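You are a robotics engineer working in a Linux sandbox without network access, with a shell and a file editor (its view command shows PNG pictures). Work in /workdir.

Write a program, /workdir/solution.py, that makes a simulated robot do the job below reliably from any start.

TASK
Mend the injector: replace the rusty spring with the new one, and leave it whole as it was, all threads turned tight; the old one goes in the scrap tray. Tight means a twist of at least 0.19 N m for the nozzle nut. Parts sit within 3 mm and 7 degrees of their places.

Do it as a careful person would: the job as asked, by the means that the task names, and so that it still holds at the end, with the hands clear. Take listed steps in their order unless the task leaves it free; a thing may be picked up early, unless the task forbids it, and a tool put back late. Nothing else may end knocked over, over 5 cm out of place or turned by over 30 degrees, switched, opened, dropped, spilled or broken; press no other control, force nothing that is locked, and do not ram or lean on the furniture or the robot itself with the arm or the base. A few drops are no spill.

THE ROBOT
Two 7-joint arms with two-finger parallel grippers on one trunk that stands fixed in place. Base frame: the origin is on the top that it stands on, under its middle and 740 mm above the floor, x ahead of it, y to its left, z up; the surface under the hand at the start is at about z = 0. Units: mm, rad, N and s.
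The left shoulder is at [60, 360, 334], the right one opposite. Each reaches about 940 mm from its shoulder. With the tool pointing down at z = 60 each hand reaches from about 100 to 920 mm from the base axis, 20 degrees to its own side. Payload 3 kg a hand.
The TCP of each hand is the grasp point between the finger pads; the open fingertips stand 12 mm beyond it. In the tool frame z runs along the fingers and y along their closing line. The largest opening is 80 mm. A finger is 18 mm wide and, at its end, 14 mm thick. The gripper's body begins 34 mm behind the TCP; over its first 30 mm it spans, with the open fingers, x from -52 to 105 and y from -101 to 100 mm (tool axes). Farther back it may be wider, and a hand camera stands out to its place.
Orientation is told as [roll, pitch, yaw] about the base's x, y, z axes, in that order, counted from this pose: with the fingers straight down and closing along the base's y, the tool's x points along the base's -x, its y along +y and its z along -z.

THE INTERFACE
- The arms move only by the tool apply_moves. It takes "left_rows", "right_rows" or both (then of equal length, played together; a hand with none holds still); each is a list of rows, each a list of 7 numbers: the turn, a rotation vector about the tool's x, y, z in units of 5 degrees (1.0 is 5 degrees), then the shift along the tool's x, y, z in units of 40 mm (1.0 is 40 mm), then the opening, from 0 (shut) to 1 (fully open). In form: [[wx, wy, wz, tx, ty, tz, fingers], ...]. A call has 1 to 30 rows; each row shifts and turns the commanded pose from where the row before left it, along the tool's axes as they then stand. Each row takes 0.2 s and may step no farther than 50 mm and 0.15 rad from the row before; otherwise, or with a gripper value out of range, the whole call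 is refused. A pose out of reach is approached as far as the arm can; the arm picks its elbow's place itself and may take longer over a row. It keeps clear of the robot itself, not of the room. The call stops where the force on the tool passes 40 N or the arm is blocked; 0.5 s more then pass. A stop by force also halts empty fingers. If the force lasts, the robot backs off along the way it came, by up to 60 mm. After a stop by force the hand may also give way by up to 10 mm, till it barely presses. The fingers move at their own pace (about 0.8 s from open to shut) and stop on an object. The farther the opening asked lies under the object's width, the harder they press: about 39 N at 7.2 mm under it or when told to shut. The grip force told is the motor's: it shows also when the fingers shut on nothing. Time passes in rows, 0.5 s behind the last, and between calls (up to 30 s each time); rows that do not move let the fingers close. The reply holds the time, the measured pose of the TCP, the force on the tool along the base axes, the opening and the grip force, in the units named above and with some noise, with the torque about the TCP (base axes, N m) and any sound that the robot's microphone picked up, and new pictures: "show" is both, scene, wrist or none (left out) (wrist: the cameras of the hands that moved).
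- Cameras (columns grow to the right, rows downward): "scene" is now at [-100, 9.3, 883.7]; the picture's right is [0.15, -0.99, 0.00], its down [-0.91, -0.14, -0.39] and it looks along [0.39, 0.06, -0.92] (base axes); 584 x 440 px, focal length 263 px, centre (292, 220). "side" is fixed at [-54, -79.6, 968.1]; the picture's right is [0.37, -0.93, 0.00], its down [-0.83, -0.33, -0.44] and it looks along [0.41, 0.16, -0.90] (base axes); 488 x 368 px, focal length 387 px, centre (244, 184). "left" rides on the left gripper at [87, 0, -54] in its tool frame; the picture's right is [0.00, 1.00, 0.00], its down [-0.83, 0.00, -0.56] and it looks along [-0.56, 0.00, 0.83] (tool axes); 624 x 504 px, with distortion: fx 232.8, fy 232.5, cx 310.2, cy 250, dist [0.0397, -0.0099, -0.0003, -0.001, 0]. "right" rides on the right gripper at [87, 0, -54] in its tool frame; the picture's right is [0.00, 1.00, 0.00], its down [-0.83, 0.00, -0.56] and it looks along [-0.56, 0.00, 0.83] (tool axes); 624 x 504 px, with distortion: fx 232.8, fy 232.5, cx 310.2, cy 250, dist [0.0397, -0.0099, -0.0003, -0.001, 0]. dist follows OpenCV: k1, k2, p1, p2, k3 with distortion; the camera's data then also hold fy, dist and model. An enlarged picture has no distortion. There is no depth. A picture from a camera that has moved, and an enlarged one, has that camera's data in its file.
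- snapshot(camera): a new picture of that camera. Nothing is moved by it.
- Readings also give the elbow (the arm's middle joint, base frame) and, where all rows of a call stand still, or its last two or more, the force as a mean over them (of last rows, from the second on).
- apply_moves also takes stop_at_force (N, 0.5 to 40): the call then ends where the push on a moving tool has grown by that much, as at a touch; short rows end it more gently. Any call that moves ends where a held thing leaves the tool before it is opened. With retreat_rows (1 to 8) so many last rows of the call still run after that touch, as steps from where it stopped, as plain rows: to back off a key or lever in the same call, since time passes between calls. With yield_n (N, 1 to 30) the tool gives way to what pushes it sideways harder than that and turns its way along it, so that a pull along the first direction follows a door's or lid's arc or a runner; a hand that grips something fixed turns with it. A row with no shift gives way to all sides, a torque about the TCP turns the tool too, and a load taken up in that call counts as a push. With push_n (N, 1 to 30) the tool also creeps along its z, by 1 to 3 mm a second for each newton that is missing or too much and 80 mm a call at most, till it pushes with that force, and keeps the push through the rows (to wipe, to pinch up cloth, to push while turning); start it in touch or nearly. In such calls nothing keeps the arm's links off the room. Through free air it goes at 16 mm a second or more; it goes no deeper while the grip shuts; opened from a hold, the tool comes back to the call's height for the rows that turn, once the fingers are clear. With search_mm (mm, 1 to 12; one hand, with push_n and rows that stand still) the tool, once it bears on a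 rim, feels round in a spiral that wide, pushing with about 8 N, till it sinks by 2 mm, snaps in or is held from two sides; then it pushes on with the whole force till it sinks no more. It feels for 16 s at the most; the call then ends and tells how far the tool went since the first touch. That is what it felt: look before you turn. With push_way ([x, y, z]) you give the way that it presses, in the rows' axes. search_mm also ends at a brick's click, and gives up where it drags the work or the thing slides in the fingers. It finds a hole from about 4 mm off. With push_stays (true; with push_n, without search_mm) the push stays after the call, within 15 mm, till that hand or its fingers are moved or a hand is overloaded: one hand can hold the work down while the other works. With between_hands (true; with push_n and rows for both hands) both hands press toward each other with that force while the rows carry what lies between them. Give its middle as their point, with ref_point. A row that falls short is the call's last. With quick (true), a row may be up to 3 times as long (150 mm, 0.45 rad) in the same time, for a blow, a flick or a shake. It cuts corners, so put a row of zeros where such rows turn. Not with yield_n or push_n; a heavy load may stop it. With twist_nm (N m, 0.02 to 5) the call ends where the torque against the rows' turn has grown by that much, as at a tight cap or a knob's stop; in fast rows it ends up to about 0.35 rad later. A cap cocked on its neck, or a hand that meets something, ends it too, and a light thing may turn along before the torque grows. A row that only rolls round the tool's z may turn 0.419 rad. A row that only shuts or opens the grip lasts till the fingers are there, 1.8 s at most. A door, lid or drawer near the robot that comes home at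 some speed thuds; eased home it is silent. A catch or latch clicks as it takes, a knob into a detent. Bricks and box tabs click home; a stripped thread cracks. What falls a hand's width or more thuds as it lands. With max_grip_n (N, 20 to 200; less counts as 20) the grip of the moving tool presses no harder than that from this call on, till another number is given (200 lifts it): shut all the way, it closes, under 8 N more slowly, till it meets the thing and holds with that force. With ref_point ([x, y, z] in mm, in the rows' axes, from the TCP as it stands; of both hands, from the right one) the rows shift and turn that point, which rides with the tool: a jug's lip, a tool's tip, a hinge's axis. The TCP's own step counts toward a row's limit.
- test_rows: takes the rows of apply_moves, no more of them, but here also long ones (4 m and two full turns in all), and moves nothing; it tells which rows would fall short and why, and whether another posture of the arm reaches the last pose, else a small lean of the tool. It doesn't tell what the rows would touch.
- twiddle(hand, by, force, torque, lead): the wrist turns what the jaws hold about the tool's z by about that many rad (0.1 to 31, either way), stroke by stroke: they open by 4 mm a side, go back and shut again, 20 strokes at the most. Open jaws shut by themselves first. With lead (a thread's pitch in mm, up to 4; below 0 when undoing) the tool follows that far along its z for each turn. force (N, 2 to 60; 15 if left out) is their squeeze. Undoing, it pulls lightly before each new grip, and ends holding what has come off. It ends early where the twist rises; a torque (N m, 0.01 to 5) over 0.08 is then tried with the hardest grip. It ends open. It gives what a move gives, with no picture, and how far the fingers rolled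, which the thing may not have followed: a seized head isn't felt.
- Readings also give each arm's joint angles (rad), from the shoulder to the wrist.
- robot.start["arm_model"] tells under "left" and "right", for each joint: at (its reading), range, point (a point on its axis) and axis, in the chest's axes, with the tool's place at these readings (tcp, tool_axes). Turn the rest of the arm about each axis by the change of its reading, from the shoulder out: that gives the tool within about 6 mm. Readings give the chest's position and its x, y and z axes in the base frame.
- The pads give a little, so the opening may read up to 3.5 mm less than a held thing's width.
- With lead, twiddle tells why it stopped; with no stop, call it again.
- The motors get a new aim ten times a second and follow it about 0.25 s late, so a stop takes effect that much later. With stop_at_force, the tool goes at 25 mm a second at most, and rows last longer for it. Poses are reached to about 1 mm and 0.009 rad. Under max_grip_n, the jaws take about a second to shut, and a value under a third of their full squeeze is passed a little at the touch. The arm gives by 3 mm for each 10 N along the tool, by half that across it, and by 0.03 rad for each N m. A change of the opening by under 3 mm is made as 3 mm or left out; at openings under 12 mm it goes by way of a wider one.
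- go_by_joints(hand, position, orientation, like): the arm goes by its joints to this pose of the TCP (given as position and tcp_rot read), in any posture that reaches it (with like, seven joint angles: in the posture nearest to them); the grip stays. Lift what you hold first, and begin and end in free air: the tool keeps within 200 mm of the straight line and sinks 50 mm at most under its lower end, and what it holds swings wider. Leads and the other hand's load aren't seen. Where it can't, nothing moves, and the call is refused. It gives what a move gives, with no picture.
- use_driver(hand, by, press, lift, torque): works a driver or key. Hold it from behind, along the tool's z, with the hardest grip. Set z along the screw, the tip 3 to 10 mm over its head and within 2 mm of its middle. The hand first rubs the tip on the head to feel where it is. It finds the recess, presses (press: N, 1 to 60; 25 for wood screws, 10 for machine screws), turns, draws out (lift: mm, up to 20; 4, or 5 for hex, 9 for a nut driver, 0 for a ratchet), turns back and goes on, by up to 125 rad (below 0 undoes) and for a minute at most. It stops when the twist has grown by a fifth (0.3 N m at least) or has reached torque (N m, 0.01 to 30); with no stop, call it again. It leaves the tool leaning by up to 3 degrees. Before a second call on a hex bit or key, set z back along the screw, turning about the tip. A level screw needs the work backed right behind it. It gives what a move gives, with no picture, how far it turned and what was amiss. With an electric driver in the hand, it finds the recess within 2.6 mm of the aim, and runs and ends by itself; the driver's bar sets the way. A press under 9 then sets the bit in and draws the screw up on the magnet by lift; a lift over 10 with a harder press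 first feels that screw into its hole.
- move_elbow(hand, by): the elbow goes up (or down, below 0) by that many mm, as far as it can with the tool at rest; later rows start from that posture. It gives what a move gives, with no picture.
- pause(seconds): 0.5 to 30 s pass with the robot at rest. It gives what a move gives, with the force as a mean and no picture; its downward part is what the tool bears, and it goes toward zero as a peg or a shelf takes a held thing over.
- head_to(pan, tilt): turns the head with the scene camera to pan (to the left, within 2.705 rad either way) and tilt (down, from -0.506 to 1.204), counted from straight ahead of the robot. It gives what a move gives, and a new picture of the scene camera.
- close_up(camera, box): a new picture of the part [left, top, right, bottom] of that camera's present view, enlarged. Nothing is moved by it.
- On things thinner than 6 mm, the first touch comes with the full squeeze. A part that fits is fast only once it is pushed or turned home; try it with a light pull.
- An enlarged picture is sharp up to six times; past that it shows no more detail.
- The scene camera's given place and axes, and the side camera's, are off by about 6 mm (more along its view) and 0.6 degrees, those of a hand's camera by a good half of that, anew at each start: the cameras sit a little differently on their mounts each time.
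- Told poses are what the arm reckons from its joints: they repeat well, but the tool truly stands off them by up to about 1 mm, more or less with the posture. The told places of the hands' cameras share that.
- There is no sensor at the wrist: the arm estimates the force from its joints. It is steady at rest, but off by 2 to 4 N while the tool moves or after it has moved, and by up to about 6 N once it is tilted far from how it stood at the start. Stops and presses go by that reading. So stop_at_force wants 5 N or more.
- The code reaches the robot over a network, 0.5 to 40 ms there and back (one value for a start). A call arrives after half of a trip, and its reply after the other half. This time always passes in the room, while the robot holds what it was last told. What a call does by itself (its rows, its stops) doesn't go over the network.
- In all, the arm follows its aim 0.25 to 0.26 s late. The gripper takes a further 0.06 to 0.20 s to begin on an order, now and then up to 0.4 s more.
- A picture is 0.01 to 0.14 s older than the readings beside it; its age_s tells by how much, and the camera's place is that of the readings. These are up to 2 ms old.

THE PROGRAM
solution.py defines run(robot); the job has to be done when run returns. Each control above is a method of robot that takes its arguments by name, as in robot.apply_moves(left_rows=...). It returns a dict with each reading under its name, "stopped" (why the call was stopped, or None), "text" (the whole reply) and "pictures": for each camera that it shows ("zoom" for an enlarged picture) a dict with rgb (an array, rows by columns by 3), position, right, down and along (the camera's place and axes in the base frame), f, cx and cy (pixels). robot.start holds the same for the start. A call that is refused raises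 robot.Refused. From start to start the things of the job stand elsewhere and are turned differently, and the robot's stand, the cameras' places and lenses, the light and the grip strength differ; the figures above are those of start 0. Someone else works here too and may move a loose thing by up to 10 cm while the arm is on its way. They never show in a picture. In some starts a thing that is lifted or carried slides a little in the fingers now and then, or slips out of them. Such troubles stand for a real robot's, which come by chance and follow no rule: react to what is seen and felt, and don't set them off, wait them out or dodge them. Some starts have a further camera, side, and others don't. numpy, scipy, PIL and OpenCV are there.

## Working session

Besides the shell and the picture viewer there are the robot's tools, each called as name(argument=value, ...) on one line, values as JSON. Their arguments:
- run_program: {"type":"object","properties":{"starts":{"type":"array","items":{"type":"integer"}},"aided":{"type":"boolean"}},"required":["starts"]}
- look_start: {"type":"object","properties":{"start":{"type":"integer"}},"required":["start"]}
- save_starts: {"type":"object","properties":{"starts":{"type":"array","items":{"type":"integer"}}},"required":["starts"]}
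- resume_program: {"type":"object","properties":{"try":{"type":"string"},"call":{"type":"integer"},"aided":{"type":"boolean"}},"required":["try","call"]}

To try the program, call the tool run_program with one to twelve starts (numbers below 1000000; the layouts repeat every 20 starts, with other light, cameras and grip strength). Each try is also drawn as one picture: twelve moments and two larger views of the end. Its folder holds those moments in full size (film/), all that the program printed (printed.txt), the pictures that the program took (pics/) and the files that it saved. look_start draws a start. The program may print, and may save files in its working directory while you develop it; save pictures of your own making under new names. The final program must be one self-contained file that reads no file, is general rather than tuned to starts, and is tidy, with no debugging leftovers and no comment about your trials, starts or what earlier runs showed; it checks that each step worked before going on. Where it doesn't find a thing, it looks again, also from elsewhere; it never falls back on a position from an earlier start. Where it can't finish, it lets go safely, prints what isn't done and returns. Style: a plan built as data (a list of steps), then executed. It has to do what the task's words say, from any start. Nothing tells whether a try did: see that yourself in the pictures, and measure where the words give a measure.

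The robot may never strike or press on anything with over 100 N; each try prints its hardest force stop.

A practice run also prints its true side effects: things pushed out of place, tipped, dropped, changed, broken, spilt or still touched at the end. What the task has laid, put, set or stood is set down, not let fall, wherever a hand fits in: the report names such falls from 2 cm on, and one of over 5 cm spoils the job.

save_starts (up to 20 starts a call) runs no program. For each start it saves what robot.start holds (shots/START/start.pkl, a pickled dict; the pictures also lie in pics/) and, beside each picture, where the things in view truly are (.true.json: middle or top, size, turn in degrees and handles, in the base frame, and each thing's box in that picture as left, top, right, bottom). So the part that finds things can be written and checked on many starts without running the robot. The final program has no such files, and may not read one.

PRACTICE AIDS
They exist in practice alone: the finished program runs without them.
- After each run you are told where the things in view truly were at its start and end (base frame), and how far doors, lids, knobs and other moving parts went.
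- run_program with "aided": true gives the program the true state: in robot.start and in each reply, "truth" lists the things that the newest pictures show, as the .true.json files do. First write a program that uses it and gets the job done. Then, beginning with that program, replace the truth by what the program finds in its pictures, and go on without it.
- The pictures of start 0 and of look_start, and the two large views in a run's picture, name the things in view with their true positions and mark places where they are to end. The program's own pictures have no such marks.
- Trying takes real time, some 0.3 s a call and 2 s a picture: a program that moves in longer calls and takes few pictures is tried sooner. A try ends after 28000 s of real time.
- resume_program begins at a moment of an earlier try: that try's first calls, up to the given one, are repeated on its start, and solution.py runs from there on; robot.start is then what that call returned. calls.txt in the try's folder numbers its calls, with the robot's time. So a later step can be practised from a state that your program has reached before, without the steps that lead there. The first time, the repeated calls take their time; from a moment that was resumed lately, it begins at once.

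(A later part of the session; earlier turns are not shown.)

View /tmp/m.png

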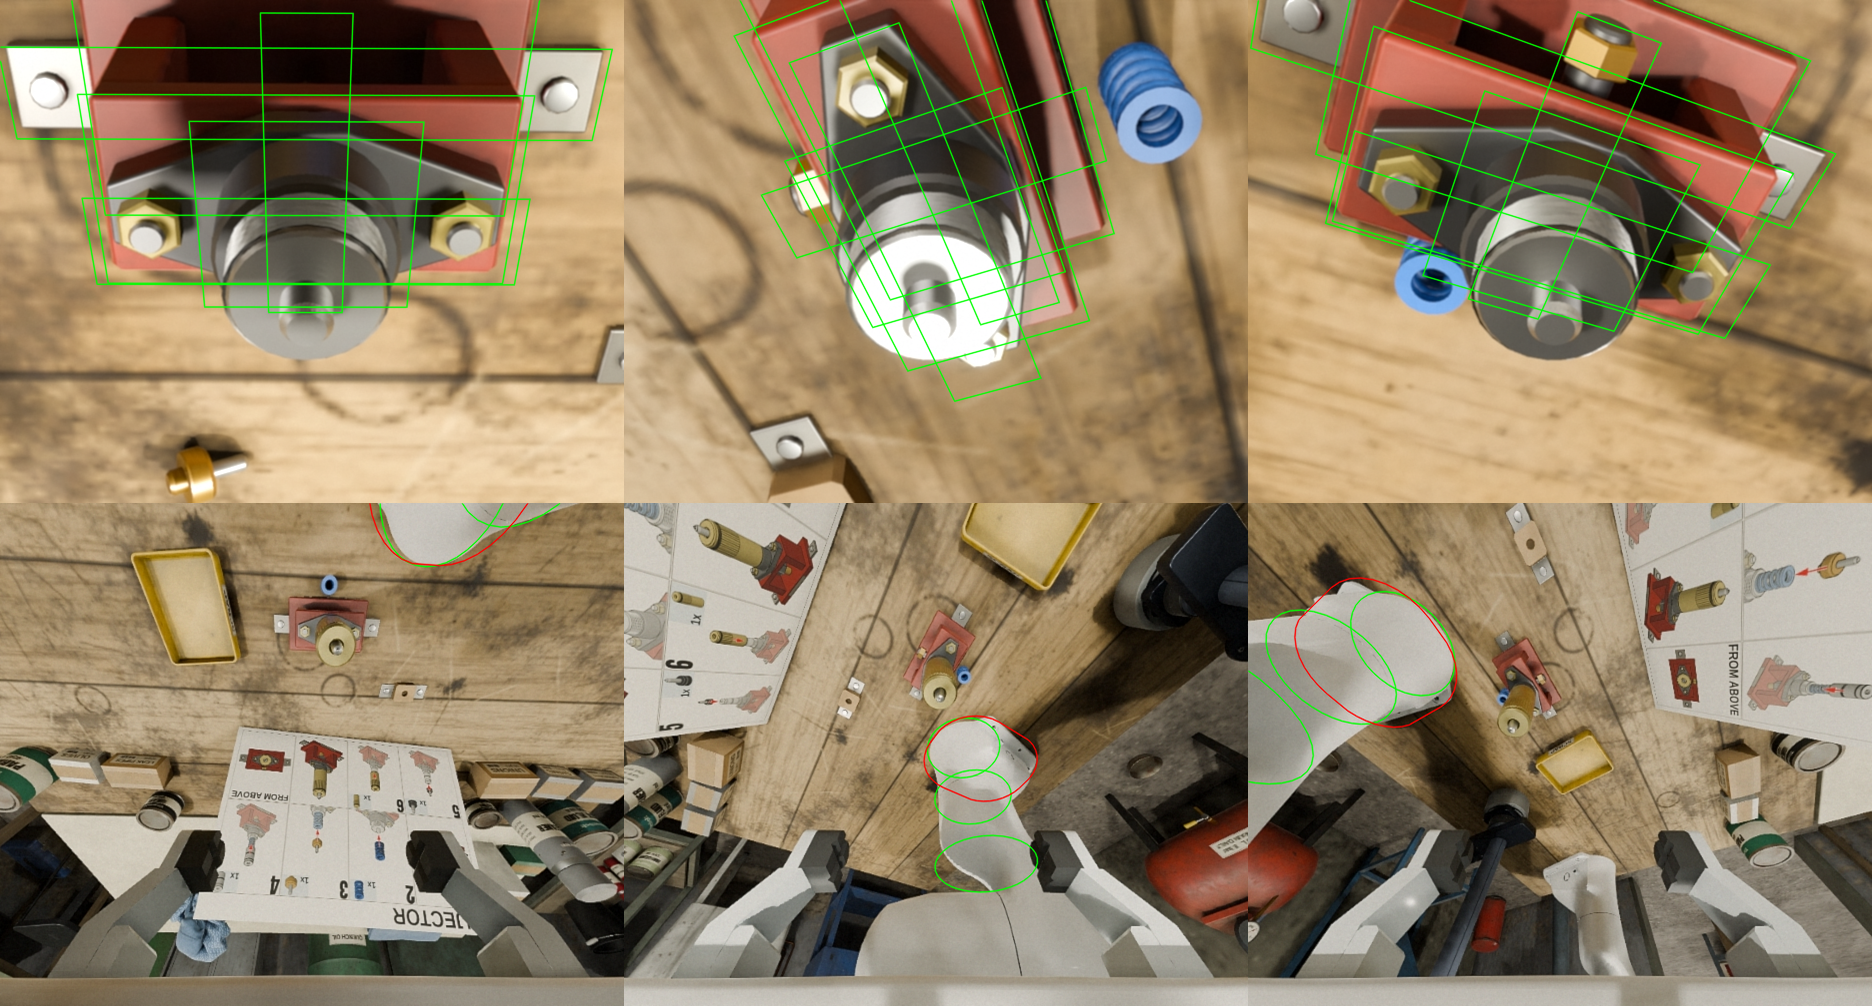

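```bash
cd /workdir && wc -l src/*.py dev/*.py && cat src/00_head.py src/15_shape.py src/20_view.py
```

```text
   57 src/00_head.py
   98 src/15_shape.py
  128 src/20_view.py
   66 src/25_fit.py
   80 src/27_search.py
  140 src/30_room.py
  179 src/40_arm.py
  434 src/50_job.py
    4 dev/build.py
   59 dev/common.py
   21 dev/geo.py
   66 dev/hook.py
   10 dev/kin0.py
   22 dev/lib.py
   78 dev/mock.py
   14 dev/mont.py
   71 dev/prof.py
   27 dev/reh_lib.py
   68 dev/rehearse.py
   23 dev/t_survey.py
 1645 total
"""Mend the injector: strip it, swap the rusty spring for the new one, build it up again.

Lengths are in mm, forces in N; yaw and tilt of the hand are in degrees.
"""
import itertools
from dataclasses import dataclass, field

import cv2
import numpy as np
from scipy.optimize import least_squares
from scipy.spatial.transform import Rotation

UP = np.array([0.0, 0.0, 1.0])
FINGERS_DOWN = np.diag([-1.0, 1.0, -1.0])
RIM = np.array([[np.cos(angle), np.sin(angle), 0] for angle in np.radians(np.arange(0, 360, 15))])
SAFE_HEIGHT = 350.0
GRIP_FORCE = 40


class Trouble(Exception):
    """A step cannot be finished."""


def unit(vector):
    return vector / np.linalg.norm(vector, axis=-1, keepdims=True)


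def turn(vector):
    return cv2.Rodrigues(np.asarray(vector, float))[0]


def turn_of(matrix):
    return Rotation.from_matrix(matrix).as_rotvec()


def about_z(degrees):
    return turn(np.radians(degrees) * UP)


def turn_between(start, end):
    axis = np.cross(start, end)
    size = np.linalg.norm(axis)
    return turn(axis / size * np.arctan2(size, start @ end)) if size > 1e-9 else np.eye(3)


def at_height(point, z):
    return np.array([point[0], point[1], z], float)


def grid(*axes):
    return np.stack(np.meshgrid(*axes, indexing="ij"), -1).reshape(-1, len(axes)).astype(float)


def spread(reach, step):
    count = int(round(reach / step))
    return np.arange(-count, count + 1) * float(step)


@dataclass
class Shape:
    """A turned part: its outer profile and further visible rings, as (height, radius)."""

    profile: list
    marks: list = field(default_factory=list)
    unseen: list = field(default_factory=list)

    @property
    def height(self):
        return self.profile[-1][0]

    @property
    def radius(self):
        return max(radius for _, radius in self.profile)

    def outline(self, eye, pitch=1.0):
        """Points and tangents of the edges seen from eye, all in the part's own frame."""
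        points, tangents = [], []
        for z, radius in self.profile + self.marks:
            if (z, radius) not in self.unseen:
                angles = np.linspace(0, 2 * np.pi, max(8, int(2 * np.pi * radius / pitch)), endpoint=False)
                cos, sin = np.cos(angles), np.sin(angles)
                points.append(np.column_stack([radius * cos, radius * sin, z + 0 * cos]))
                tangents.append(np.column_stack([-sin, cos, 0 * cos]))
        for (low, radius), (high, above) in zip(self.profile, self.profile[1:]):
            if radius == above and high - low > 3 and np.hypot(*eye[:2]) > 1.5 * radius:
                heights = np.arange(low + 0.5, high, pitch * 0.6)
                for side in (-1, 1):
                    angle = np.arctan2(eye[1], eye[0]) + side * np.arccos(radius / np.hypot(*eye[:2]))
                    points.append(radius * np.array([np.cos(angle), np.sin(angle), 0]) + heights[:, None] * UP)
                    tangents.append(np.tile(UP, (len(heights), 1)))
        points, tangents = np.vstack(points), np.vstack(tangents)
        rays = points[:, None] + np.geomspace(0.5, 100, 36)[:, None] * unit(eye - points)[:, None]
        seen = ~self.holds(rays, -0.1).any(1)
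        return points[seen], tangents[seen]

    def holds(self, points, margin=0.0):
        heights, radii = np.array(self.profile).T
        radius = np.interp(points[..., 2], heights + 1e-6 * np.arange(len(heights)), radii, -9, -9)
        return np.hypot(points[..., 0], points[..., 1]) < radius + margin



BODY = Shape([(0, 18), (14.7, 18), (16, 17), (16, 15), (26.6, 15), (28, 13.6), (28, 4.6), (34.5, 4.6), (36, 3.4)])
SPRING = Shape([(0, 10), (30, 10)], marks=[(30, 5.6)])
SEAT = Shape([(0, 3.6), (1, 4.6), (6, 4.6), (6, 10), (12.6, 10), (14, 8.7), (14, 3), (28.4, 3), (30, 1.8)])
CAGE = Shape([(0, 14), (47.3, 14), (48, 13.4)], marks=[(18.2, 14), (22, 14), (39.5, 14), (40.4, 14), (48, 4.7)])
NOZZLE = Shape([(0, 13), (12.7, 13), (14, 12), (14, 5), (34, 5), (36, 3.6), (36, 1.5), (39, 0.6)], marks=[(8.4, 13)])
NUT = Shape([(0, 18.5), (43, 18.5), (43, 19.2), (72, 19.2), (72, 18.5), (79, 18.5), (81, 16.5)],
            marks=[(72.8, 18.5), (75.3, 18.5), (81, 7)], unseen=[(43, 18.5), (43, 19.2), (72, 19.2), (72, 18.5)])


@dataclass
class Solid:
    """A shape at a place: the middle of its foot and the direction of its axis."""

    shape: Shape
    foot: np.ndarray
    axis: np.ndarray = field(default_factory=UP.copy)
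    score: float = 0.0

    def at(self, height):
        return self.foot + height * self.axis

    @property
    def top(self):
        return self.at(self.shape.height)

    @property
    def lean(self):
        return np.degrees(np.arccos(np.clip(self.axis[2], -1, 1)))

    def hull(self, margin=0.0):
        """Points on a cylinder around it."""
        rim = RIM[::2] @ turn_between(UP, self.axis).T * (self.shape.radius + margin)
        return np.vstack([self.at(height) + rim for height in np.linspace(-margin, self.shape.height + margin, 4)])

    def holds(self, points):
        return self.shape.holds((points - self.foot) @ turn_between(UP, self.axis), -0.2)

    def outline(self, view, others=(), pitch=1.0):
        """Points and tangents of the edges that neither other solids nor the fingers hide."""
        axes = turn_between(UP, self.axis)
        points, tangents = self.shape.outline((view.origin - self.foot) @ axes, pitch)
        points, tangents = self.foot + points @ axes.T, tangents @ axes.T
        rays = points[:, None] + np.geomspace(0.7, 110, 40)[:, None] * unit(view.origin - points)[:, None]
        hidden = view.in_hand(rays)
        for other in others:
            hidden |= other.holds(rays)
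        seen = ~hidden.any(1) & view.inside(view.project(points))
        return points[seen], tangents[seen]

    def moved(self, pivot, axes, change):
        """A copy, shifted and turned about the pivot along the given axes."""
        spin = turn(axes @ change[3:])
        return Solid(self.shape, pivot + spin @ (self.foot - pivot) + axes @ change[:3], spin @ self.axis)

# ---------------------------------------------------------------- pictures

COLOURS = {"red": (8, -5.6, -0.5), "yellow": (-3.6, 3, -0.1), "blue": (-3.5, -3.5, 0.0), "pale": (0, -4, 1.1)}


def sample(image, pixels):
    """Bilinear values of an image at pixels (..., 2); zero outside."""
    flat = pixels.reshape(-1, 2).astype(np.float32)
    count = len(flat)
    flat = np.pad(flat, ((0, -count % 1024), (0, 0))).reshape(-1, 1024, 2)
    values = cv2.remap(image, flat, None, cv2.INTER_LINEAR)
    return values.reshape(-1, *image.shape[2:])[:count].reshape(*pixels.shape[:-1], *image.shape[2:])


class View:
    """A picture with its camera; mount is the camera's measured shift and turn on its bracket."""

    def __init__(self, picture, mount=None):
        self.picture = picture
        self.rgb = picture.get("rgb")
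        self.focal = np.array([picture["f"], picture.get("fy", picture["f"])])
        self.centre = np.array([picture["cx"], picture["cy"]]) - 0.5
        self.dist = picture.get("dist")
        self.maps = {}
        self.tcp = self.tool_axes = self.gap = None
        self.remount(np.zeros(6) if mount is None else mount)

    def remount(self, mount):
        axes = np.array([self.picture[key] for key in ("right", "down", "along")], float)
        self.origin = self.picture["position"] + mount[:3] @ axes
        self.axes = turn(mount[3:]) @ axes

    def depth(self, points):
        return (points - self.origin) @ self.axes[2]

    def project(self, points):
        local = (points - self.origin) @ self.axes.T
        flat = local[..., :2] / np.maximum(local[..., 2:], 1.0)
        if self.dist is not None:
            k1, k2, p1, p2 = self.dist[:4]
            x, y = flat[..., 0], flat[..., 1]
            square = np.minimum(x * x + y * y, 4.0)
            bulge = 1 + k1 * square + k2 * square ** 2
            flat = np.stack([x * bulge + 2 * p1 * x * y + p2 * (square + 2 * x * x),
                             y * bulge + 2 * p2 * x * y + p1 * (square + 2 * y * y)], -1)
        return flat * self.focal + self.centre

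    def inside(self, pixels, border=3):
        size = np.array(self.rgb.shape[1::-1])
        return ((pixels > border) & (pixels < size - 1 - border)).all(-1)

    def in_hand(self, points):
        """Which points lie in the fingers or the body of the hand that carries this camera."""
        if self.tcp is None:
            return np.zeros(points.shape[:-1], bool)
        x, y, z = np.moveaxis((points - self.tcp) @ self.tool_axes, -1, 0)
        depth, back = np.abs(y) - self.gap / 2, np.clip(-5 - z, 0, 20)
        finger = (np.abs(x) < 10 + 0.1 * back) & (z < 13) & (depth > 0.3 * back - 0.5) & (depth < 15 + 0.8 * back)
        return finger | ((z < -33) & (np.abs(x) < 22))

    def normals(self, points, tangents):
        along = unit(self.project(points + 0.05 * tangents) - self.project(points) + 1e-12)
        return np.stack([-along[..., 1], along[..., 0]], -1)

    def colour(self, name, blur):
        """How much each pixel is of a colour, from 0 to 1, and whether it shows the room rather than the hand."""
        if (name, blur) not in self.maps:
            red, green, blue = np.moveaxis(np.log(self.rgb.astype(np.float32) + 15), 2, 0)
            by_warmth, by_gold, level = COLOURS[name]
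            share = np.clip(by_warmth * (red - green) + by_gold * (green - blue) + level, 0, 1)
            valid = np.ones_like(share)
            if self.tcp is not None:
                valid[max(0, int(self.project(self.tcp + 16 * self.tool_axes[:, 2])[1])):] = 0
            self.maps[name, blur] = np.dstack([cv2.GaussianBlur(share, (0, 0), blur) * valid, valid])
        return self.maps[name, blur]

    def tensor(self):
        """Edge strength, in units of the picture's grain, and the doubled direction of its gradient."""
        if "tensor" not in self.maps:
            soft = cv2.GaussianBlur(np.log(self.rgb.astype(np.float32) + 25), (0, 0), 1.1)
            dx = cv2.Scharr(soft, -1, 1, 0) / 32
            dy = cv2.Scharr(soft, -1, 0, 1) / 32
            tone = np.eye(3, dtype=np.float32) * 2 - 0.4
            dx, dy = dx @ tone, dy @ tone
            double = np.dstack([(dx * dx - dy * dy).sum(2), 2 * (dx * dy).sum(2)])
            energy = np.linalg.norm(double, axis=2) + 1e-12
            grain = max(0.012, 2.0 * np.sqrt(np.median(energy)))
            self.maps["tensor"] = np.sqrt(energy) / grain, double / energy[..., None]
        return self.maps["tensor"]

    def edges(self, blur):
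        """Thinned edges, spread over about so many pixels, as doubled directions."""
        if "thin" not in self.maps:
            strength, double = self.tensor()
            angle = 0.5 * np.arctan2(double[..., 1], double[..., 0])
            across = np.dstack([np.cos(angle), np.sin(angle)])
            here = np.dstack(np.meshgrid(*map(np.arange, self.rgb.shape[1::-1])))
            crest = (strength >= sample(strength, here + across)) & (strength >= sample(strength, here - across))
            weight = crest * strength ** 2 / (1 + strength ** 2)
            self.maps["thin"] = (double * weight[..., None]).astype(np.float32)
        if blur not in self.maps:
            wide = cv2.GaussianBlur(self.maps["thin"], (0, 0), blur) * (2.5 * blur)
            self.maps[blur] = wide / np.maximum(1.0, np.linalg.norm(wide, axis=2, keepdims=True))
        return self.maps[blur]

    def support(self, points, normals, blur):
        """How well edges of the picture lie on model points (..., n, 3), from 0 to 1 for each."""
        double = np.stack([normals[..., 0] ** 2 - normals[..., 1] ** 2, 2 * normals[..., 0] * normals[..., 1]], -1)
        return (sample(self.edges(blur), self.project(points)) * double).sum(-1)

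    def nearest_edges(self, pixels, normals, reach):
        """Distance along each normal to the best edge that runs the right way, and its weight."""
        strength, double = self.tensor()
        steps = spread(reach + 1, 0.5)
        line = pixels[:, None] + steps[:, None] * normals[:, None]
        wanted = np.stack([normals[:, 0] ** 2 - normals[:, 1] ** 2, 2 * normals[:, 0] * normals[:, 1]], -1)
        agree = (sample(double, line) * wanted[:, None]).sum(-1)[:, 1:-1]
        value = sample(strength, line)
        before, middle, after = value[:, :-2], value[:, 1:-1], value[:, 2:]
        weight = (middle > before) * (middle >= after) * np.clip(3 * agree - 2, 0, 1) * middle ** 2 / (1 + middle ** 2)
        best = np.argmax(weight * np.exp(-(steps[1:-1] / reach) ** 2 * 1.5), 1)
        rows = np.arange(len(pixels))
        around = sample(strength, line[rows, best + 1][:, None] + spread(1, 1)[:, None] * normals[:, None])
        bend = np.minimum(around[:, 0] - 2 * around[:, 1] + around[:, 2], -1e-6)
        shift = np.clip(0.5 * (around[:, 0] - around[:, 2]) / bend, -0.6, 0.6)
        return steps[best + 1] + shift, weight[rows, best]
```

```bash
cd /workdir && cat src/25_fit.py src/27_search.py
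```

```text
def shifted(points, pivot, axes, changes):
    """Points (n, 3) under each of the changes (m, 6), as Solid.moved makes them."""
    spins = Rotation.from_rotvec(changes[:, 3:] @ axes.T).as_matrix()
    return (points - pivot) @ spins.swapaxes(1, 2) + (pivot + changes[:, :3] @ axes.T)[:, None]


def fit(view, guess, span, doubt, pivot=None, axes=np.eye(3), others=()):
    """Lay the outline of a solid on the edges of a picture.

    The three shifts and three turns are searched as far as span and then refined, each held to the
    guess as firmly as its doubt says. The result carries the share of the outline that was found.
    """
    pivot = guess.top if pivot is None else pivot
    span, doubt = np.array(span, float), np.array(doubt, float)
    pixel = view.depth(guess.at(guess.shape.height / 2)) / view.focal[0]
    lever = np.array([1, 1, 1] + [max(np.linalg.norm(guess.hull() - pivot, axis=1))] * 3)
    change = np.zeros(6)

    def outline(pitch):
        points, tangents = guess.moved(pivot, axes, change).outline(view, others, pitch)
        return points, view.normals(points, tangents), pivot + axes @ change[:3]

    reach = span * lever
    step = max(1.5 * pixel, (np.prod(2 * reach[reach > 0]) / 2500) ** (1 / np.count_nonzero(reach)))
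    while True:
        points, normals, centre = outline(max(1.5, step))
        if len(points) < 12:
            return Solid(guess.shape, guess.foot, guess.axis)
        changes = grid(*[spread(far, step) for far in reach]) / lever
        blur = max(1.5, round(0.6 * step / pixel))
        change = change + changes[view.support(shifted(points, centre, axes, changes), normals, blur).mean(1).argmax()]
        if step < 3 * pixel:
            break
        reach, step = np.minimum(reach, 1.5 * step), step / 2.5

    probes = np.vstack([np.zeros(6), np.diag(0.05 / lever)])
    for window in (5, 4, 3, 2.5, 2):
        points, normals, centre = outline(0.8)
        if len(points) < 12:
            return Solid(guess.shape, guess.foot, guess.axis)
        pixels = view.project(shifted(points, centre, axes, probes))
        rates = ((pixels[1:] - pixels[0]) * normals).sum(2).T / (0.05 / lever)
        offsets, weights = view.nearest_edges(pixels[0], normals, window)
        weights = weights / (1 + (2.5 * offsets / window) ** 2) * 60 / len(points)
        change = change + np.linalg.solve((rates.T * weights) @ rates + np.diag(doubt ** -2),
                                          rates.T @ (weights * offsets) - change / doubt ** 2)
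    found = guess.moved(pivot, axes, change)
    found.score = float(view.support(points, normals, 1.5).mean())
    return found


def calibrate(views, seen, height):
    """The camera's mount and the place of a point at a known height, from its places in the axes of several views."""
    def misses(values):
        parts = [values[:6] / [4, 4, 6, 0.008, 0.008, 0.008]]
        for view, local in zip(views, seen):
            view.remount(values[:6])
            miss = view.axes @ (np.array([*values[6:], height]) - view.origin) - local
            along = unit(local) * (miss @ unit(local))
            parts.append((miss - along) / 0.3 + along / (0.006 * np.linalg.norm(local)))
        return np.concatenate(parts)

    result = least_squares(misses, [0] * 6 + list((views[0].origin + seen[0] @ views[0].axes)[:2]), loss="soft_l1", f_scale=2.0)
    return result.x[:6], np.array([*result.x[6:], height])


def frame(half_x, half_y, z):
    """Points round a level rectangle."""
    parts = np.linspace(-0.8, 0.8, 4)
    return np.vstack([grid([-half_x, half_x], parts * half_y, [z]), grid(parts * half_x, [-half_y, half_y], [z])])


def on_leaflet(across, up):
    """Points in the plane of the leaflet, from the middle of its lower edge."""
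    return grid(across, up) @ np.array([[1, 0, 0], [0, 0.5, 0.866]])


# A pattern is a list of (colour, points that have it, points that lack it); all its entries have to hold.
STAND_FROM_AFAR = [("red", 25 * RIM[::3] + 35 * UP, 110 * RIM[::2]),
                   ("yellow", grid([0], [0], [110, 125, 140]), 60 * RIM[::3] + 125 * UP)]
STAND_PATTERN = [("red", np.vstack([frame(52, 30, 9), grid([-36, 36], [-17, 17], [57])]), frame(61, 39, 4))]
TRAY_PATTERN = [("yellow", frame(62, 47, 24), np.vstack([frame(74, 59, 24), frame(36, 22, 4)]))]
SPRING_PATTERN = [("blue", np.vstack([8 * RIM[::4] + 28 * UP, 6 * RIM[::8] + 12 * UP]), 30 * RIM[::3] + 15 * UP)]
LEAFLET_PATTERN = [("pale", on_leaflet(spread(190, 38), [9]), grid(spread(190, 38), [-9], [0]))] + [
    ("pale", on_leaflet([side * 203], spread(50, 20) + 70), on_leaflet([side * 218], spread(50, 20) + 70))
    for side in (-1, 1)]


def placed(points, places):
    """Points (n, 3) put at places (m, 3) of x, y and yaw."""
    cos, sin = np.cos(np.radians(places[:, 2:])), np.sin(np.radians(places[:, 2:]))
    x, y, z = points.T
    return np.stack([places[:, :1] + cos * x - sin * y, places[:, 1:2] + sin * x + cos * y, z + 0 * cos], -1)


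def pattern_score(views, pattern, places, blur):
    scores = []
    for colour, *groups in pattern:
        shares = []
        for points in (placed(group, places) for group in groups):
            sums = sum(sample(view.colour(colour, blur), view.project(points)).mean(1) for view in views)
            shares.append(sums[:, 0] / np.maximum(sums[:, 1], 0.5))
        scores.append(shares[0] - shares[1])
    return np.min(scores, 0) * 0.6 + np.mean(scores, 0) * 0.4


def search(views, pattern, places, steps):
    """The place (x, y, yaw) at which a pattern shows best, refined from a coarse grid, and its score."""
    scores = np.concatenate([pattern_score(views, pattern, part, max(steps[0] / 4, 1.0))
                             for part in np.array_split(places, len(places) // 8000 + 1)])
    places, around = places[np.argsort(-scores)[:40]], grid(*[spread(step > 0, 1) * step for step in steps])
    for part in (0.6, 0.35, 0.2, 0.1):
        places = (places[:, None] + part * around).reshape(-1, 3)
        scores = pattern_score(views, pattern, places, 1.0)
        places = places[np.argsort(-scores)[:40]]
    return places[0], scores.max()


def area(centre, reach, step, yaws=(0,)):
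    places = grid(spread(reach, step), spread(reach, step), yaws)
    return places[np.hypot(*places[:, :2].T) <= reach] + at_height(centre, 0)


def bare_spots(views, centre, reach, room):
    """Spots near centre around which two views agree on flat wood, each with that much room."""
    pitch = 2.0
    ticks = spread(reach + room, pitch)
    points = (grid(ticks, ticks, [0]) + at_height(centre, 0)).reshape(len(ticks), len(ticks), 3)
    layers = []
    for view in views:
        pixels = view.project(points)
        logs = np.log(sample(view.rgb.astype(np.float32), pixels) + 15)
        grain = cv2.GaussianBlur(logs[..., 1], (0, 0), 1.3) - cv2.GaussianBlur(logs[..., 1], (0, 0), 5)
        seen = (sample(view.colour("pale", 1.0), pixels)[..., 1] > 0.99) & (view.depth(points) > 0)
        tint = cv2.GaussianBlur(-np.diff(logs, axis=2), (0, 0), 1.5)
        wooden = seen & (np.abs(tint - np.median(tint[seen], 0)).max(2) < 0.12)
        layers.append((grain, wooden))
    bare = np.zeros(points.shape[:2], bool)
    for (first, wooden), (second, also) in itertools.combinations(layers, 2):
        product, power = (cv2.GaussianBlur(each, (0, 0), 5) for each in (2 * first * second, first ** 2 + second ** 2))
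        bare |= wooden & also & (product + 1e-4 > 0.5 * (power + 1e-4))
    bare = cv2.medianBlur(bare.astype(np.uint8), 5)
    free = cv2.distanceTransform(np.pad(bare, 1), cv2.DIST_L2, 3)[1:-1, 1:-1] * pitch
    return points[::5, ::5][free[::5, ::5] > room]
```

```bash
cd /workdir && cat src/30_room.py src/40_arm.py
```

```text
# ---------------------------------------------------------------- kinematics and clearance

def hand_axes(poses):
    """Tool axes, as columns, of poses (x, y, z, yaw, tilt); the tilt is about the closing line."""
    angles = poses[..., 3:].reshape(-1, 2)
    return (Rotation.from_euler("ZY", angles, degrees=True).as_matrix() @ FINGERS_DOWN).reshape(*poses.shape[:-1], 3, 3)


class Chain:
    """Kinematics of one arm, for many postures at once."""

    def __init__(self, start, hand):
        model = start["arm_model"][hand]
        chest, chest_axes = np.array(start["chest position"]), np.array(start["chest axes"])
        self.at, self.range = np.array(model["at"]), np.array(model["range"])
        self.points = chest + np.array(model["point"]) @ chest_axes
        self.axes = unit(np.array(model["axis"]) @ chest_axes)
        self.tcp = chest + np.array(model["tcp"]) @ chest_axes
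        self.tool_axes = (np.array(model["tool_axes"]) @ chest_axes).T
        self.shoulder = self.points[0]
        self.side = np.sign(self.shoulder[1])
        self.sense = np.sign(self.axes[0, 2])

    def frames(self, joints):
        """Points and axes of the joints, and place and axes of the tool."""
        spin, shift = np.tile(np.eye(3), (len(joints), 1, 1)), np.zeros((len(joints), 3))
        points, axes = [], []
        for point, axis, angle in zip(self.points, self.axes, (joints - self.at).T):
            points.append(spin @ point + shift)
            axes.append(spin @ axis)
            spin = spin @ Rotation.from_rotvec(angle[:, None] * axis).as_matrix()
            shift = points[-1] - spin @ point
        return np.stack(points, 1), np.stack(axes, 1), spin @ self.tcp + shift, spin @ self.tool_axes

    def follow(self, joints, paths):
        """Postures along paths (n, m, 5) by least joint motion, and the worst miss on each path."""
        joints = np.tile(joints, (len(paths), 1))
        postures, worst = [], np.zeros(len(paths))
        for poses in paths.swapaxes(0, 1):
            wanted = hand_axes(poses)
            for _ in range(3):
                points, axes, tcp, tool = self.frames(joints)
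                miss = np.hstack([(poses[:, :3] - tcp) / 300, turn_of(wanted @ tool.swapaxes(1, 2))])
                rates = np.concatenate([np.cross(axes, tcp[:, None] - points) / 300, axes], 2)
                pull = np.linalg.solve(rates.swapaxes(1, 2) @ rates + 1e-3 * np.eye(6), miss[..., None])
                joints = joints + np.clip((rates @ pull)[..., 0], -0.4, 0.4)
            postures.append(joints)
            worst = np.maximum(worst, 300 * np.linalg.norm(miss, axis=1))
        return np.stack(postures, 1), worst

    def slack(self, joints):
        """Angle left before a joint meets its end or the elbow stands straight."""
        ends = np.minimum(joints - self.range[:, 0], self.range[:, 1] - joints).min(-1)
        return np.minimum(ends, joints[..., 3] - 0.55)

    def balls(self, joints):
        """Centres (n, k, 3) and radii of balls that cover the links from the elbow to the flange."""
        points, axes, tcp, tool = self.frames(joints)
        elbow, wrist, inner, up = points[:, 3], points[:, 5], -self.side * axes[:, 5], -tool[..., 2]
        balls = [(wrist + part * (elbow - wrist), 65) for part in np.linspace(0, 1, 9)]
        balls += [(wrist + part * (elbow - wrist) + 80 * inner, 55) for part in (0, 0.12, 0.24, 0.36)]
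        balls += [(tcp + 207 * up, 55), ((tcp + 207 * up + wrist) / 2, 55), (tcp + 150 * up, 50)]
        return np.stack([centre for centre, _ in balls], 1), np.array([radius for _, radius in balls])


def skin(xs, ys, zs, pitch):
    """Points on the faces of a box."""
    lines = [np.linspace(low, high, int(np.ceil((high - low) / pitch)) + 1) for low, high in (xs, ys, zs)]
    points = grid(*lines)
    return points[((points == points.min(0)) | (points == points.max(0))).any(1)]


HAND_SKIN = np.vstack([
    skin((-20, 20), (-104, 101), (-47, -34), 14),
    skin((-24, 24), (-104, 101), (-112, -60), 26),
    skin((-52, -30), (-16, 16), (-82, -45), 16),
    [[x, y, z] for y in (-13, 0, 13) for x, z in ((45, -80), (60, -72), (72, -62), (84, -55), (95, -48), (107, -68))],
    88 * RIM - 110 * UP,
])


def finger_skin(gap):
    one = np.vstack([skin((-9, 9), (0, 14), (-5, 12), 9), skin((-10, 10), (6, 27), (-34, -20), 11)]) + [0, gap / 2, 0]
    return np.vstack([one, one * [1, -1, 1]])


@dataclass
class Block:
    """An obstacle: an upright box with rounded corners whose front may lean back."""

    centre: np.ndarray
    top: float
    half: tuple = (0.0, 0.0)
    radius: float = 0.0
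    yaw: float = 0.0
    lean: float = 0.0
    under: float = -1000.0

    def distance(self, points):
        local = (points[..., :2] - self.centre[:2]) @ about_z(self.yaw)[:2, :2]
        back = 0.5 * self.lean * np.minimum(points[..., 2], self.top)
        along, across = np.abs(local[..., 0]) - self.half[0], np.abs(local[..., 1] - back) - self.half[1] + back
        height = np.maximum(points[..., 2] - self.top, self.under - points[..., 2])
        return outside(outside(along, across) - self.radius, height)


def outside(first, second):
    return np.hypot(np.maximum(first, 0), np.maximum(second, 0)) + np.minimum(np.maximum(first, second), 0)


def clearance(chain, postures, paths, tool_points, blocks):
    """Least distance along each path; what stands right under the TCP is the work, not an obstacle."""
    count, length = paths.shape[:2]
    poses = paths.reshape(-1, 5)
    turned = hand_axes(poses).swapaxes(1, 2)
    centres, radii = chain.balls(postures.reshape(-1, 7))
    hand = poses[:, None, :3] + HAND_SKIN @ turned
    points = np.hstack([centres, hand, poses[:, None, :3] + tool_points @ turned])
    radii = np.pad(radii, (0, points.shape[1] - len(radii)))
    lowest = points[..., 2] - radii
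    least = lowest[:, :-len(tool_points)].min(1)
    for block in blocks:
        apart = np.linalg.norm(poses[:, :2] - block.centre[:2], axis=1) > 9
        rows, columns = np.nonzero((lowest < block.top + 40) & (apart | (block.top > 200))[:, None])
        np.minimum.at(least, rows, block.distance(points[rows, columns]) - radii[columns])
    return least.reshape(count, length).min(1)


def routes(start, goals, height):
    """Paths that go straight up to the height, across, and straight down to each goal."""
    start = np.tile(start, (len(goals), 1))
    above = [np.column_stack([ends[:, :2], np.maximum(ends[:, 2], height), ends[:, 3:]]) for ends in (start, goals)]
    return np.stack([start, *above, goals], 1)


def sampled(corners):
    legs = [np.linspace(corners[:, leg], corners[:, leg + 1], count + 1)[1:] for leg, count in enumerate((5, 18, 9))]
    return np.concatenate(legs).swapaxes(0, 1)


# ---------------------------------------------------------------- one arm

class Arm:
    """Moves one hand through poses (x, y, z, yaw, tilt) and takes pictures with its camera."""

    def __init__(self, robot, hand):
        self.robot, self.hand = robot, hand
        self.chain = Chain(robot.start, hand)
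        self.reply = robot.start
        self.opening = 80.0
        self.pose = np.zeros(5)
        self.resync()
        self.lens = {key: value for key, value in robot.start["pictures"][hand].items() if key != "rgb"}
        self.lens_size = np.array(robot.start["pictures"][hand]["rgb"].shape[1::-1])
        told = View(self.lens)
        self.camera_place, self.camera_axes = (told.origin - self.position) @ self.axes, told.axes @ self.axes
        self.mount = np.zeros(6)

    def reading(self, name):
        return np.array(self.reply[f"{self.hand}_{name}"], float)

    @property
    def position(self):
        return self.reading("position")

    @property
    def axes(self):
        return Rotation.from_euler("xyz", self.reading("tcp_rot")).as_matrix() @ FINGERS_DOWN

    @property
    def joints(self):
        return self.reading("joint angles")

    @property
    def gap(self):
        return float(self.reading("finger_gap"))

    def resync(self):
        """Take the measured pose for the commanded one."""
        self.aim = self.position, self.axes
        closing, along = self.axes[:, 1], self.axes[:, 2]
        yaw = self.pose[3] + (np.degrees(np.arctan2(-closing[0], closing[1])) - self.pose[3] + 180) % 360 - 180
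        tilt = np.degrees(np.arctan2(-along @ about_z(yaw)[:, 0], -along[2]))
        self.pose = np.array([*self.position, yaw, tilt])

    def send(self, rows, **options):
        self.reply = self.robot.apply_moves(**{f"{self.hand}_rows": np.array(rows, float).tolist()}, **options)

    def still_row(self):
        return [0, 0, 0, 0, 0, 0, self.opening / 80]

    def move(self, *corners, step=40.0, **options):
        """Go along straight lines through the corners; tells whether the last one was reached."""
        poses = [self.pose]
        for corner in corners:
            way = corner - poses[-1]
            count = np.ceil(max(np.linalg.norm(way[:3]) / step, np.linalg.norm(way[3:]) / 7.5) - 1e-3)
            poses += list(np.linspace(poses[-1], corner, int(count) + 1)[1:])
        poses = poses[1:] + [np.array(corners[-1], float)] * 2
        for first in range(0, len(poses), 30):
            rows = []
            for self.pose in poses[first:first + 30]:
                (place, axes), self.aim = self.aim, (self.pose[:3], hand_axes(self.pose))
                spin = np.degrees(turn_of(axes.T @ self.aim[1])) / 5
                rows.append([*spin, *((self.aim[0] - place) @ axes / 40), self.opening / 80])
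            wrist, yaw = self.joints[6], poses[first][3]
            self.send(rows, **options)
            if self.reply["stopped"] or "out of reach" in self.reply["text"]:
                self.pose = np.array([*self.position, yaw + self.chain.sense * np.degrees(wrist - self.joints[6]), 0])
                self.resync()
                return False
        if not options:
            self.correct_aim()
        return True

    def correct_aim(self):
        """In free air, a lasting miss means that the commanded pose is not the one believed."""
        miss, twist = self.position - self.aim[0], turn_of(self.axes @ self.aim[1].T)
        self.aim = (self.aim[0] + miss * (1.0 if np.linalg.norm(miss) > 1.2 else 0.35),
                    turn(twist * (1.0 if np.linalg.norm(twist) > 0.012 else 0.25)) @ self.aim[1])

    def raised(self, z):
        return np.array([*self.pose[:2], z, *self.pose[3:]])

    def set_fingers(self, opening):
        self.opening = opening
        self.send([self.still_row()] * 3, max_grip_n=GRIP_FORCE)

    def twiddle(self, **options):
        wrist = self.joints[6]
        self.reply = self.robot.twiddle(hand=self.hand, **options)
        self.pose[3] += self.chain.sense * np.degrees(wrist - self.joints[6])
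        self.resync()

    def middle_yaw(self, point):
        """The yaw over point at which the wrist is about in the middle of its range."""
        way = point - self.chain.shoulder
        return np.degrees(np.arctan2(way[1], way[0]) - self.chain.sense * self.chain.range[6].mean())

    def stow(self, away_from):
        """Swing up and out, leaning away from a point."""
        way, side = self.chain.shoulder - away_from, self.chain.side
        end = side * np.clip(side * np.arctan2(way[1], way[0]) % (2 * np.pi), np.radians(90), np.radians(135))
        self.move(self.raised(max(self.pose[2], SAFE_HEIGHT + 70)))
        for bearing in np.linspace(self.joints[0], self.chain.sense * end, 4)[1:]:
            joints = np.array([bearing, 0.1, 0, 1.5, 0, 1.54, 0])
            _, _, tcp, tool = self.chain.frames(joints[None])
            angles = Rotation.from_matrix(tool[0] @ FINGERS_DOWN).as_euler("xyz")
            self.reply = self.robot.go_by_joints(hand=self.hand, position=tcp[0].tolist(), orientation=angles.tolist(),
                                                 like=joints.tolist())
        self.pose[3] = np.degrees(end)
        self.resync()

    def bulk(self, resting):
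        """The base and shoulder as obstacles, and for a resting arm the rest of it."""
        shoulder = self.chain.shoulder
        blocks = [Block(shoulder, 70, (35, 15), 85), Block(shoulder, 400, radius=70 if resting else 130)]
        if resting:
            blocks.append(Block(shoulder, 900, (0, 70), 65, self.chain.sense * np.degrees(self.joints[0]), under=250))
        return blocks

    def view(self, picture):
        view = View(picture, self.mount)
        told = View(picture)
        view.tool_axes = told.axes.T @ self.camera_axes
        view.tcp = told.origin - view.tool_axes @ self.camera_place
        view.gap = self.gap
        return view

    def look(self):
        return self.view(self.robot.snapshot(camera=self.hand)["pictures"][self.hand])

    def look_at(self, points):
        """An enlarged picture that holds all the points."""
        right, down, along = self.camera_axes @ self.axes.T
        lens = dict(self.lens, position=self.position + self.axes @ self.camera_place, right=right, down=down, along=along)
        pixels = View(lens, self.mount).project(points)
        half = np.clip((np.ptp(pixels, axis=0) / self.lens_size).max() / 2, 1 / 12, 0.5) * self.lens_size
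        middle = np.clip((pixels.min(0) + pixels.max(0)) / 2, half, self.lens_size - half)
        box = [int(round(edge)) for edge in (*(middle - half), *(middle + half))]
        return self.view(self.robot.close_up(camera=self.hand, box=box)["pictures"]["zoom"])

    def plan(self, goals, penalties, tool_points, blocks, hover):
        """The corners of the best free way to one of the goals, up to hover above it, and that goal's index."""
        best, corners, index = np.inf, None, None
        lowest = goals[:, 2].min() + hover
        heights = [height for height in (lowest, 130, 190, 250, 310, 370) if height >= lowest]
        for height in heights:
            ways = routes(self.pose, goals, np.maximum(height, goals[:, 2] + hover))
            paths = sampled(ways)
            postures, miss = self.chain.follow(self.joints, paths)
            slack = self.chain.slack(postures)
            slack_here = self.chain.slack(self.joints)
            fine = (miss < 1.5) & (slack.min(1) > min(0.12, slack_here - 0.02))
            if not fine.any():
                continue
            paths, postures = paths[fine], postures[fine]
            leaving, crossing, arriving = (clearance(self.chain, postures[:, leg], paths[:, leg], tool_points, blocks)
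                                           for leg in (slice(0, 5), slice(5, 23), slice(23, None)))
            cost = (penalties[fine] + 0.02 * np.abs(goals[fine, 3] - self.pose[3]) + 0.03 * (height - lowest)
                    + 60 * np.maximum(0.45 - slack[fine, -1], 0) + crowding(crossing) + crowding(arriving)
                    + crowding(np.maximum(leaving, 3)))
            cost[(crossing < 8) | (arriving < 2.5)] = np.inf
            if cost.min() < best:
                pick = cost.argmin()
                best, index, corners = cost[pick], np.nonzero(fine)[0][pick], ways[fine][pick]
                self.last_plan = dict(cost=best, height=height, cross=crossing[pick], arrive=arriving[pick],
                                      slack=slack[fine][pick].min(), end=postures[pick, -1])
                if crossing[pick] > 25:
                    break
        if corners is None:
            raise Trouble("no free way there")
        return [corners[1], corners[2], corners[3] + [0, 0, hover, 0, 0]], index


def crowding(distance):
    return 400 / np.clip(distance + 2, 1, 37) - 400 / 37
```

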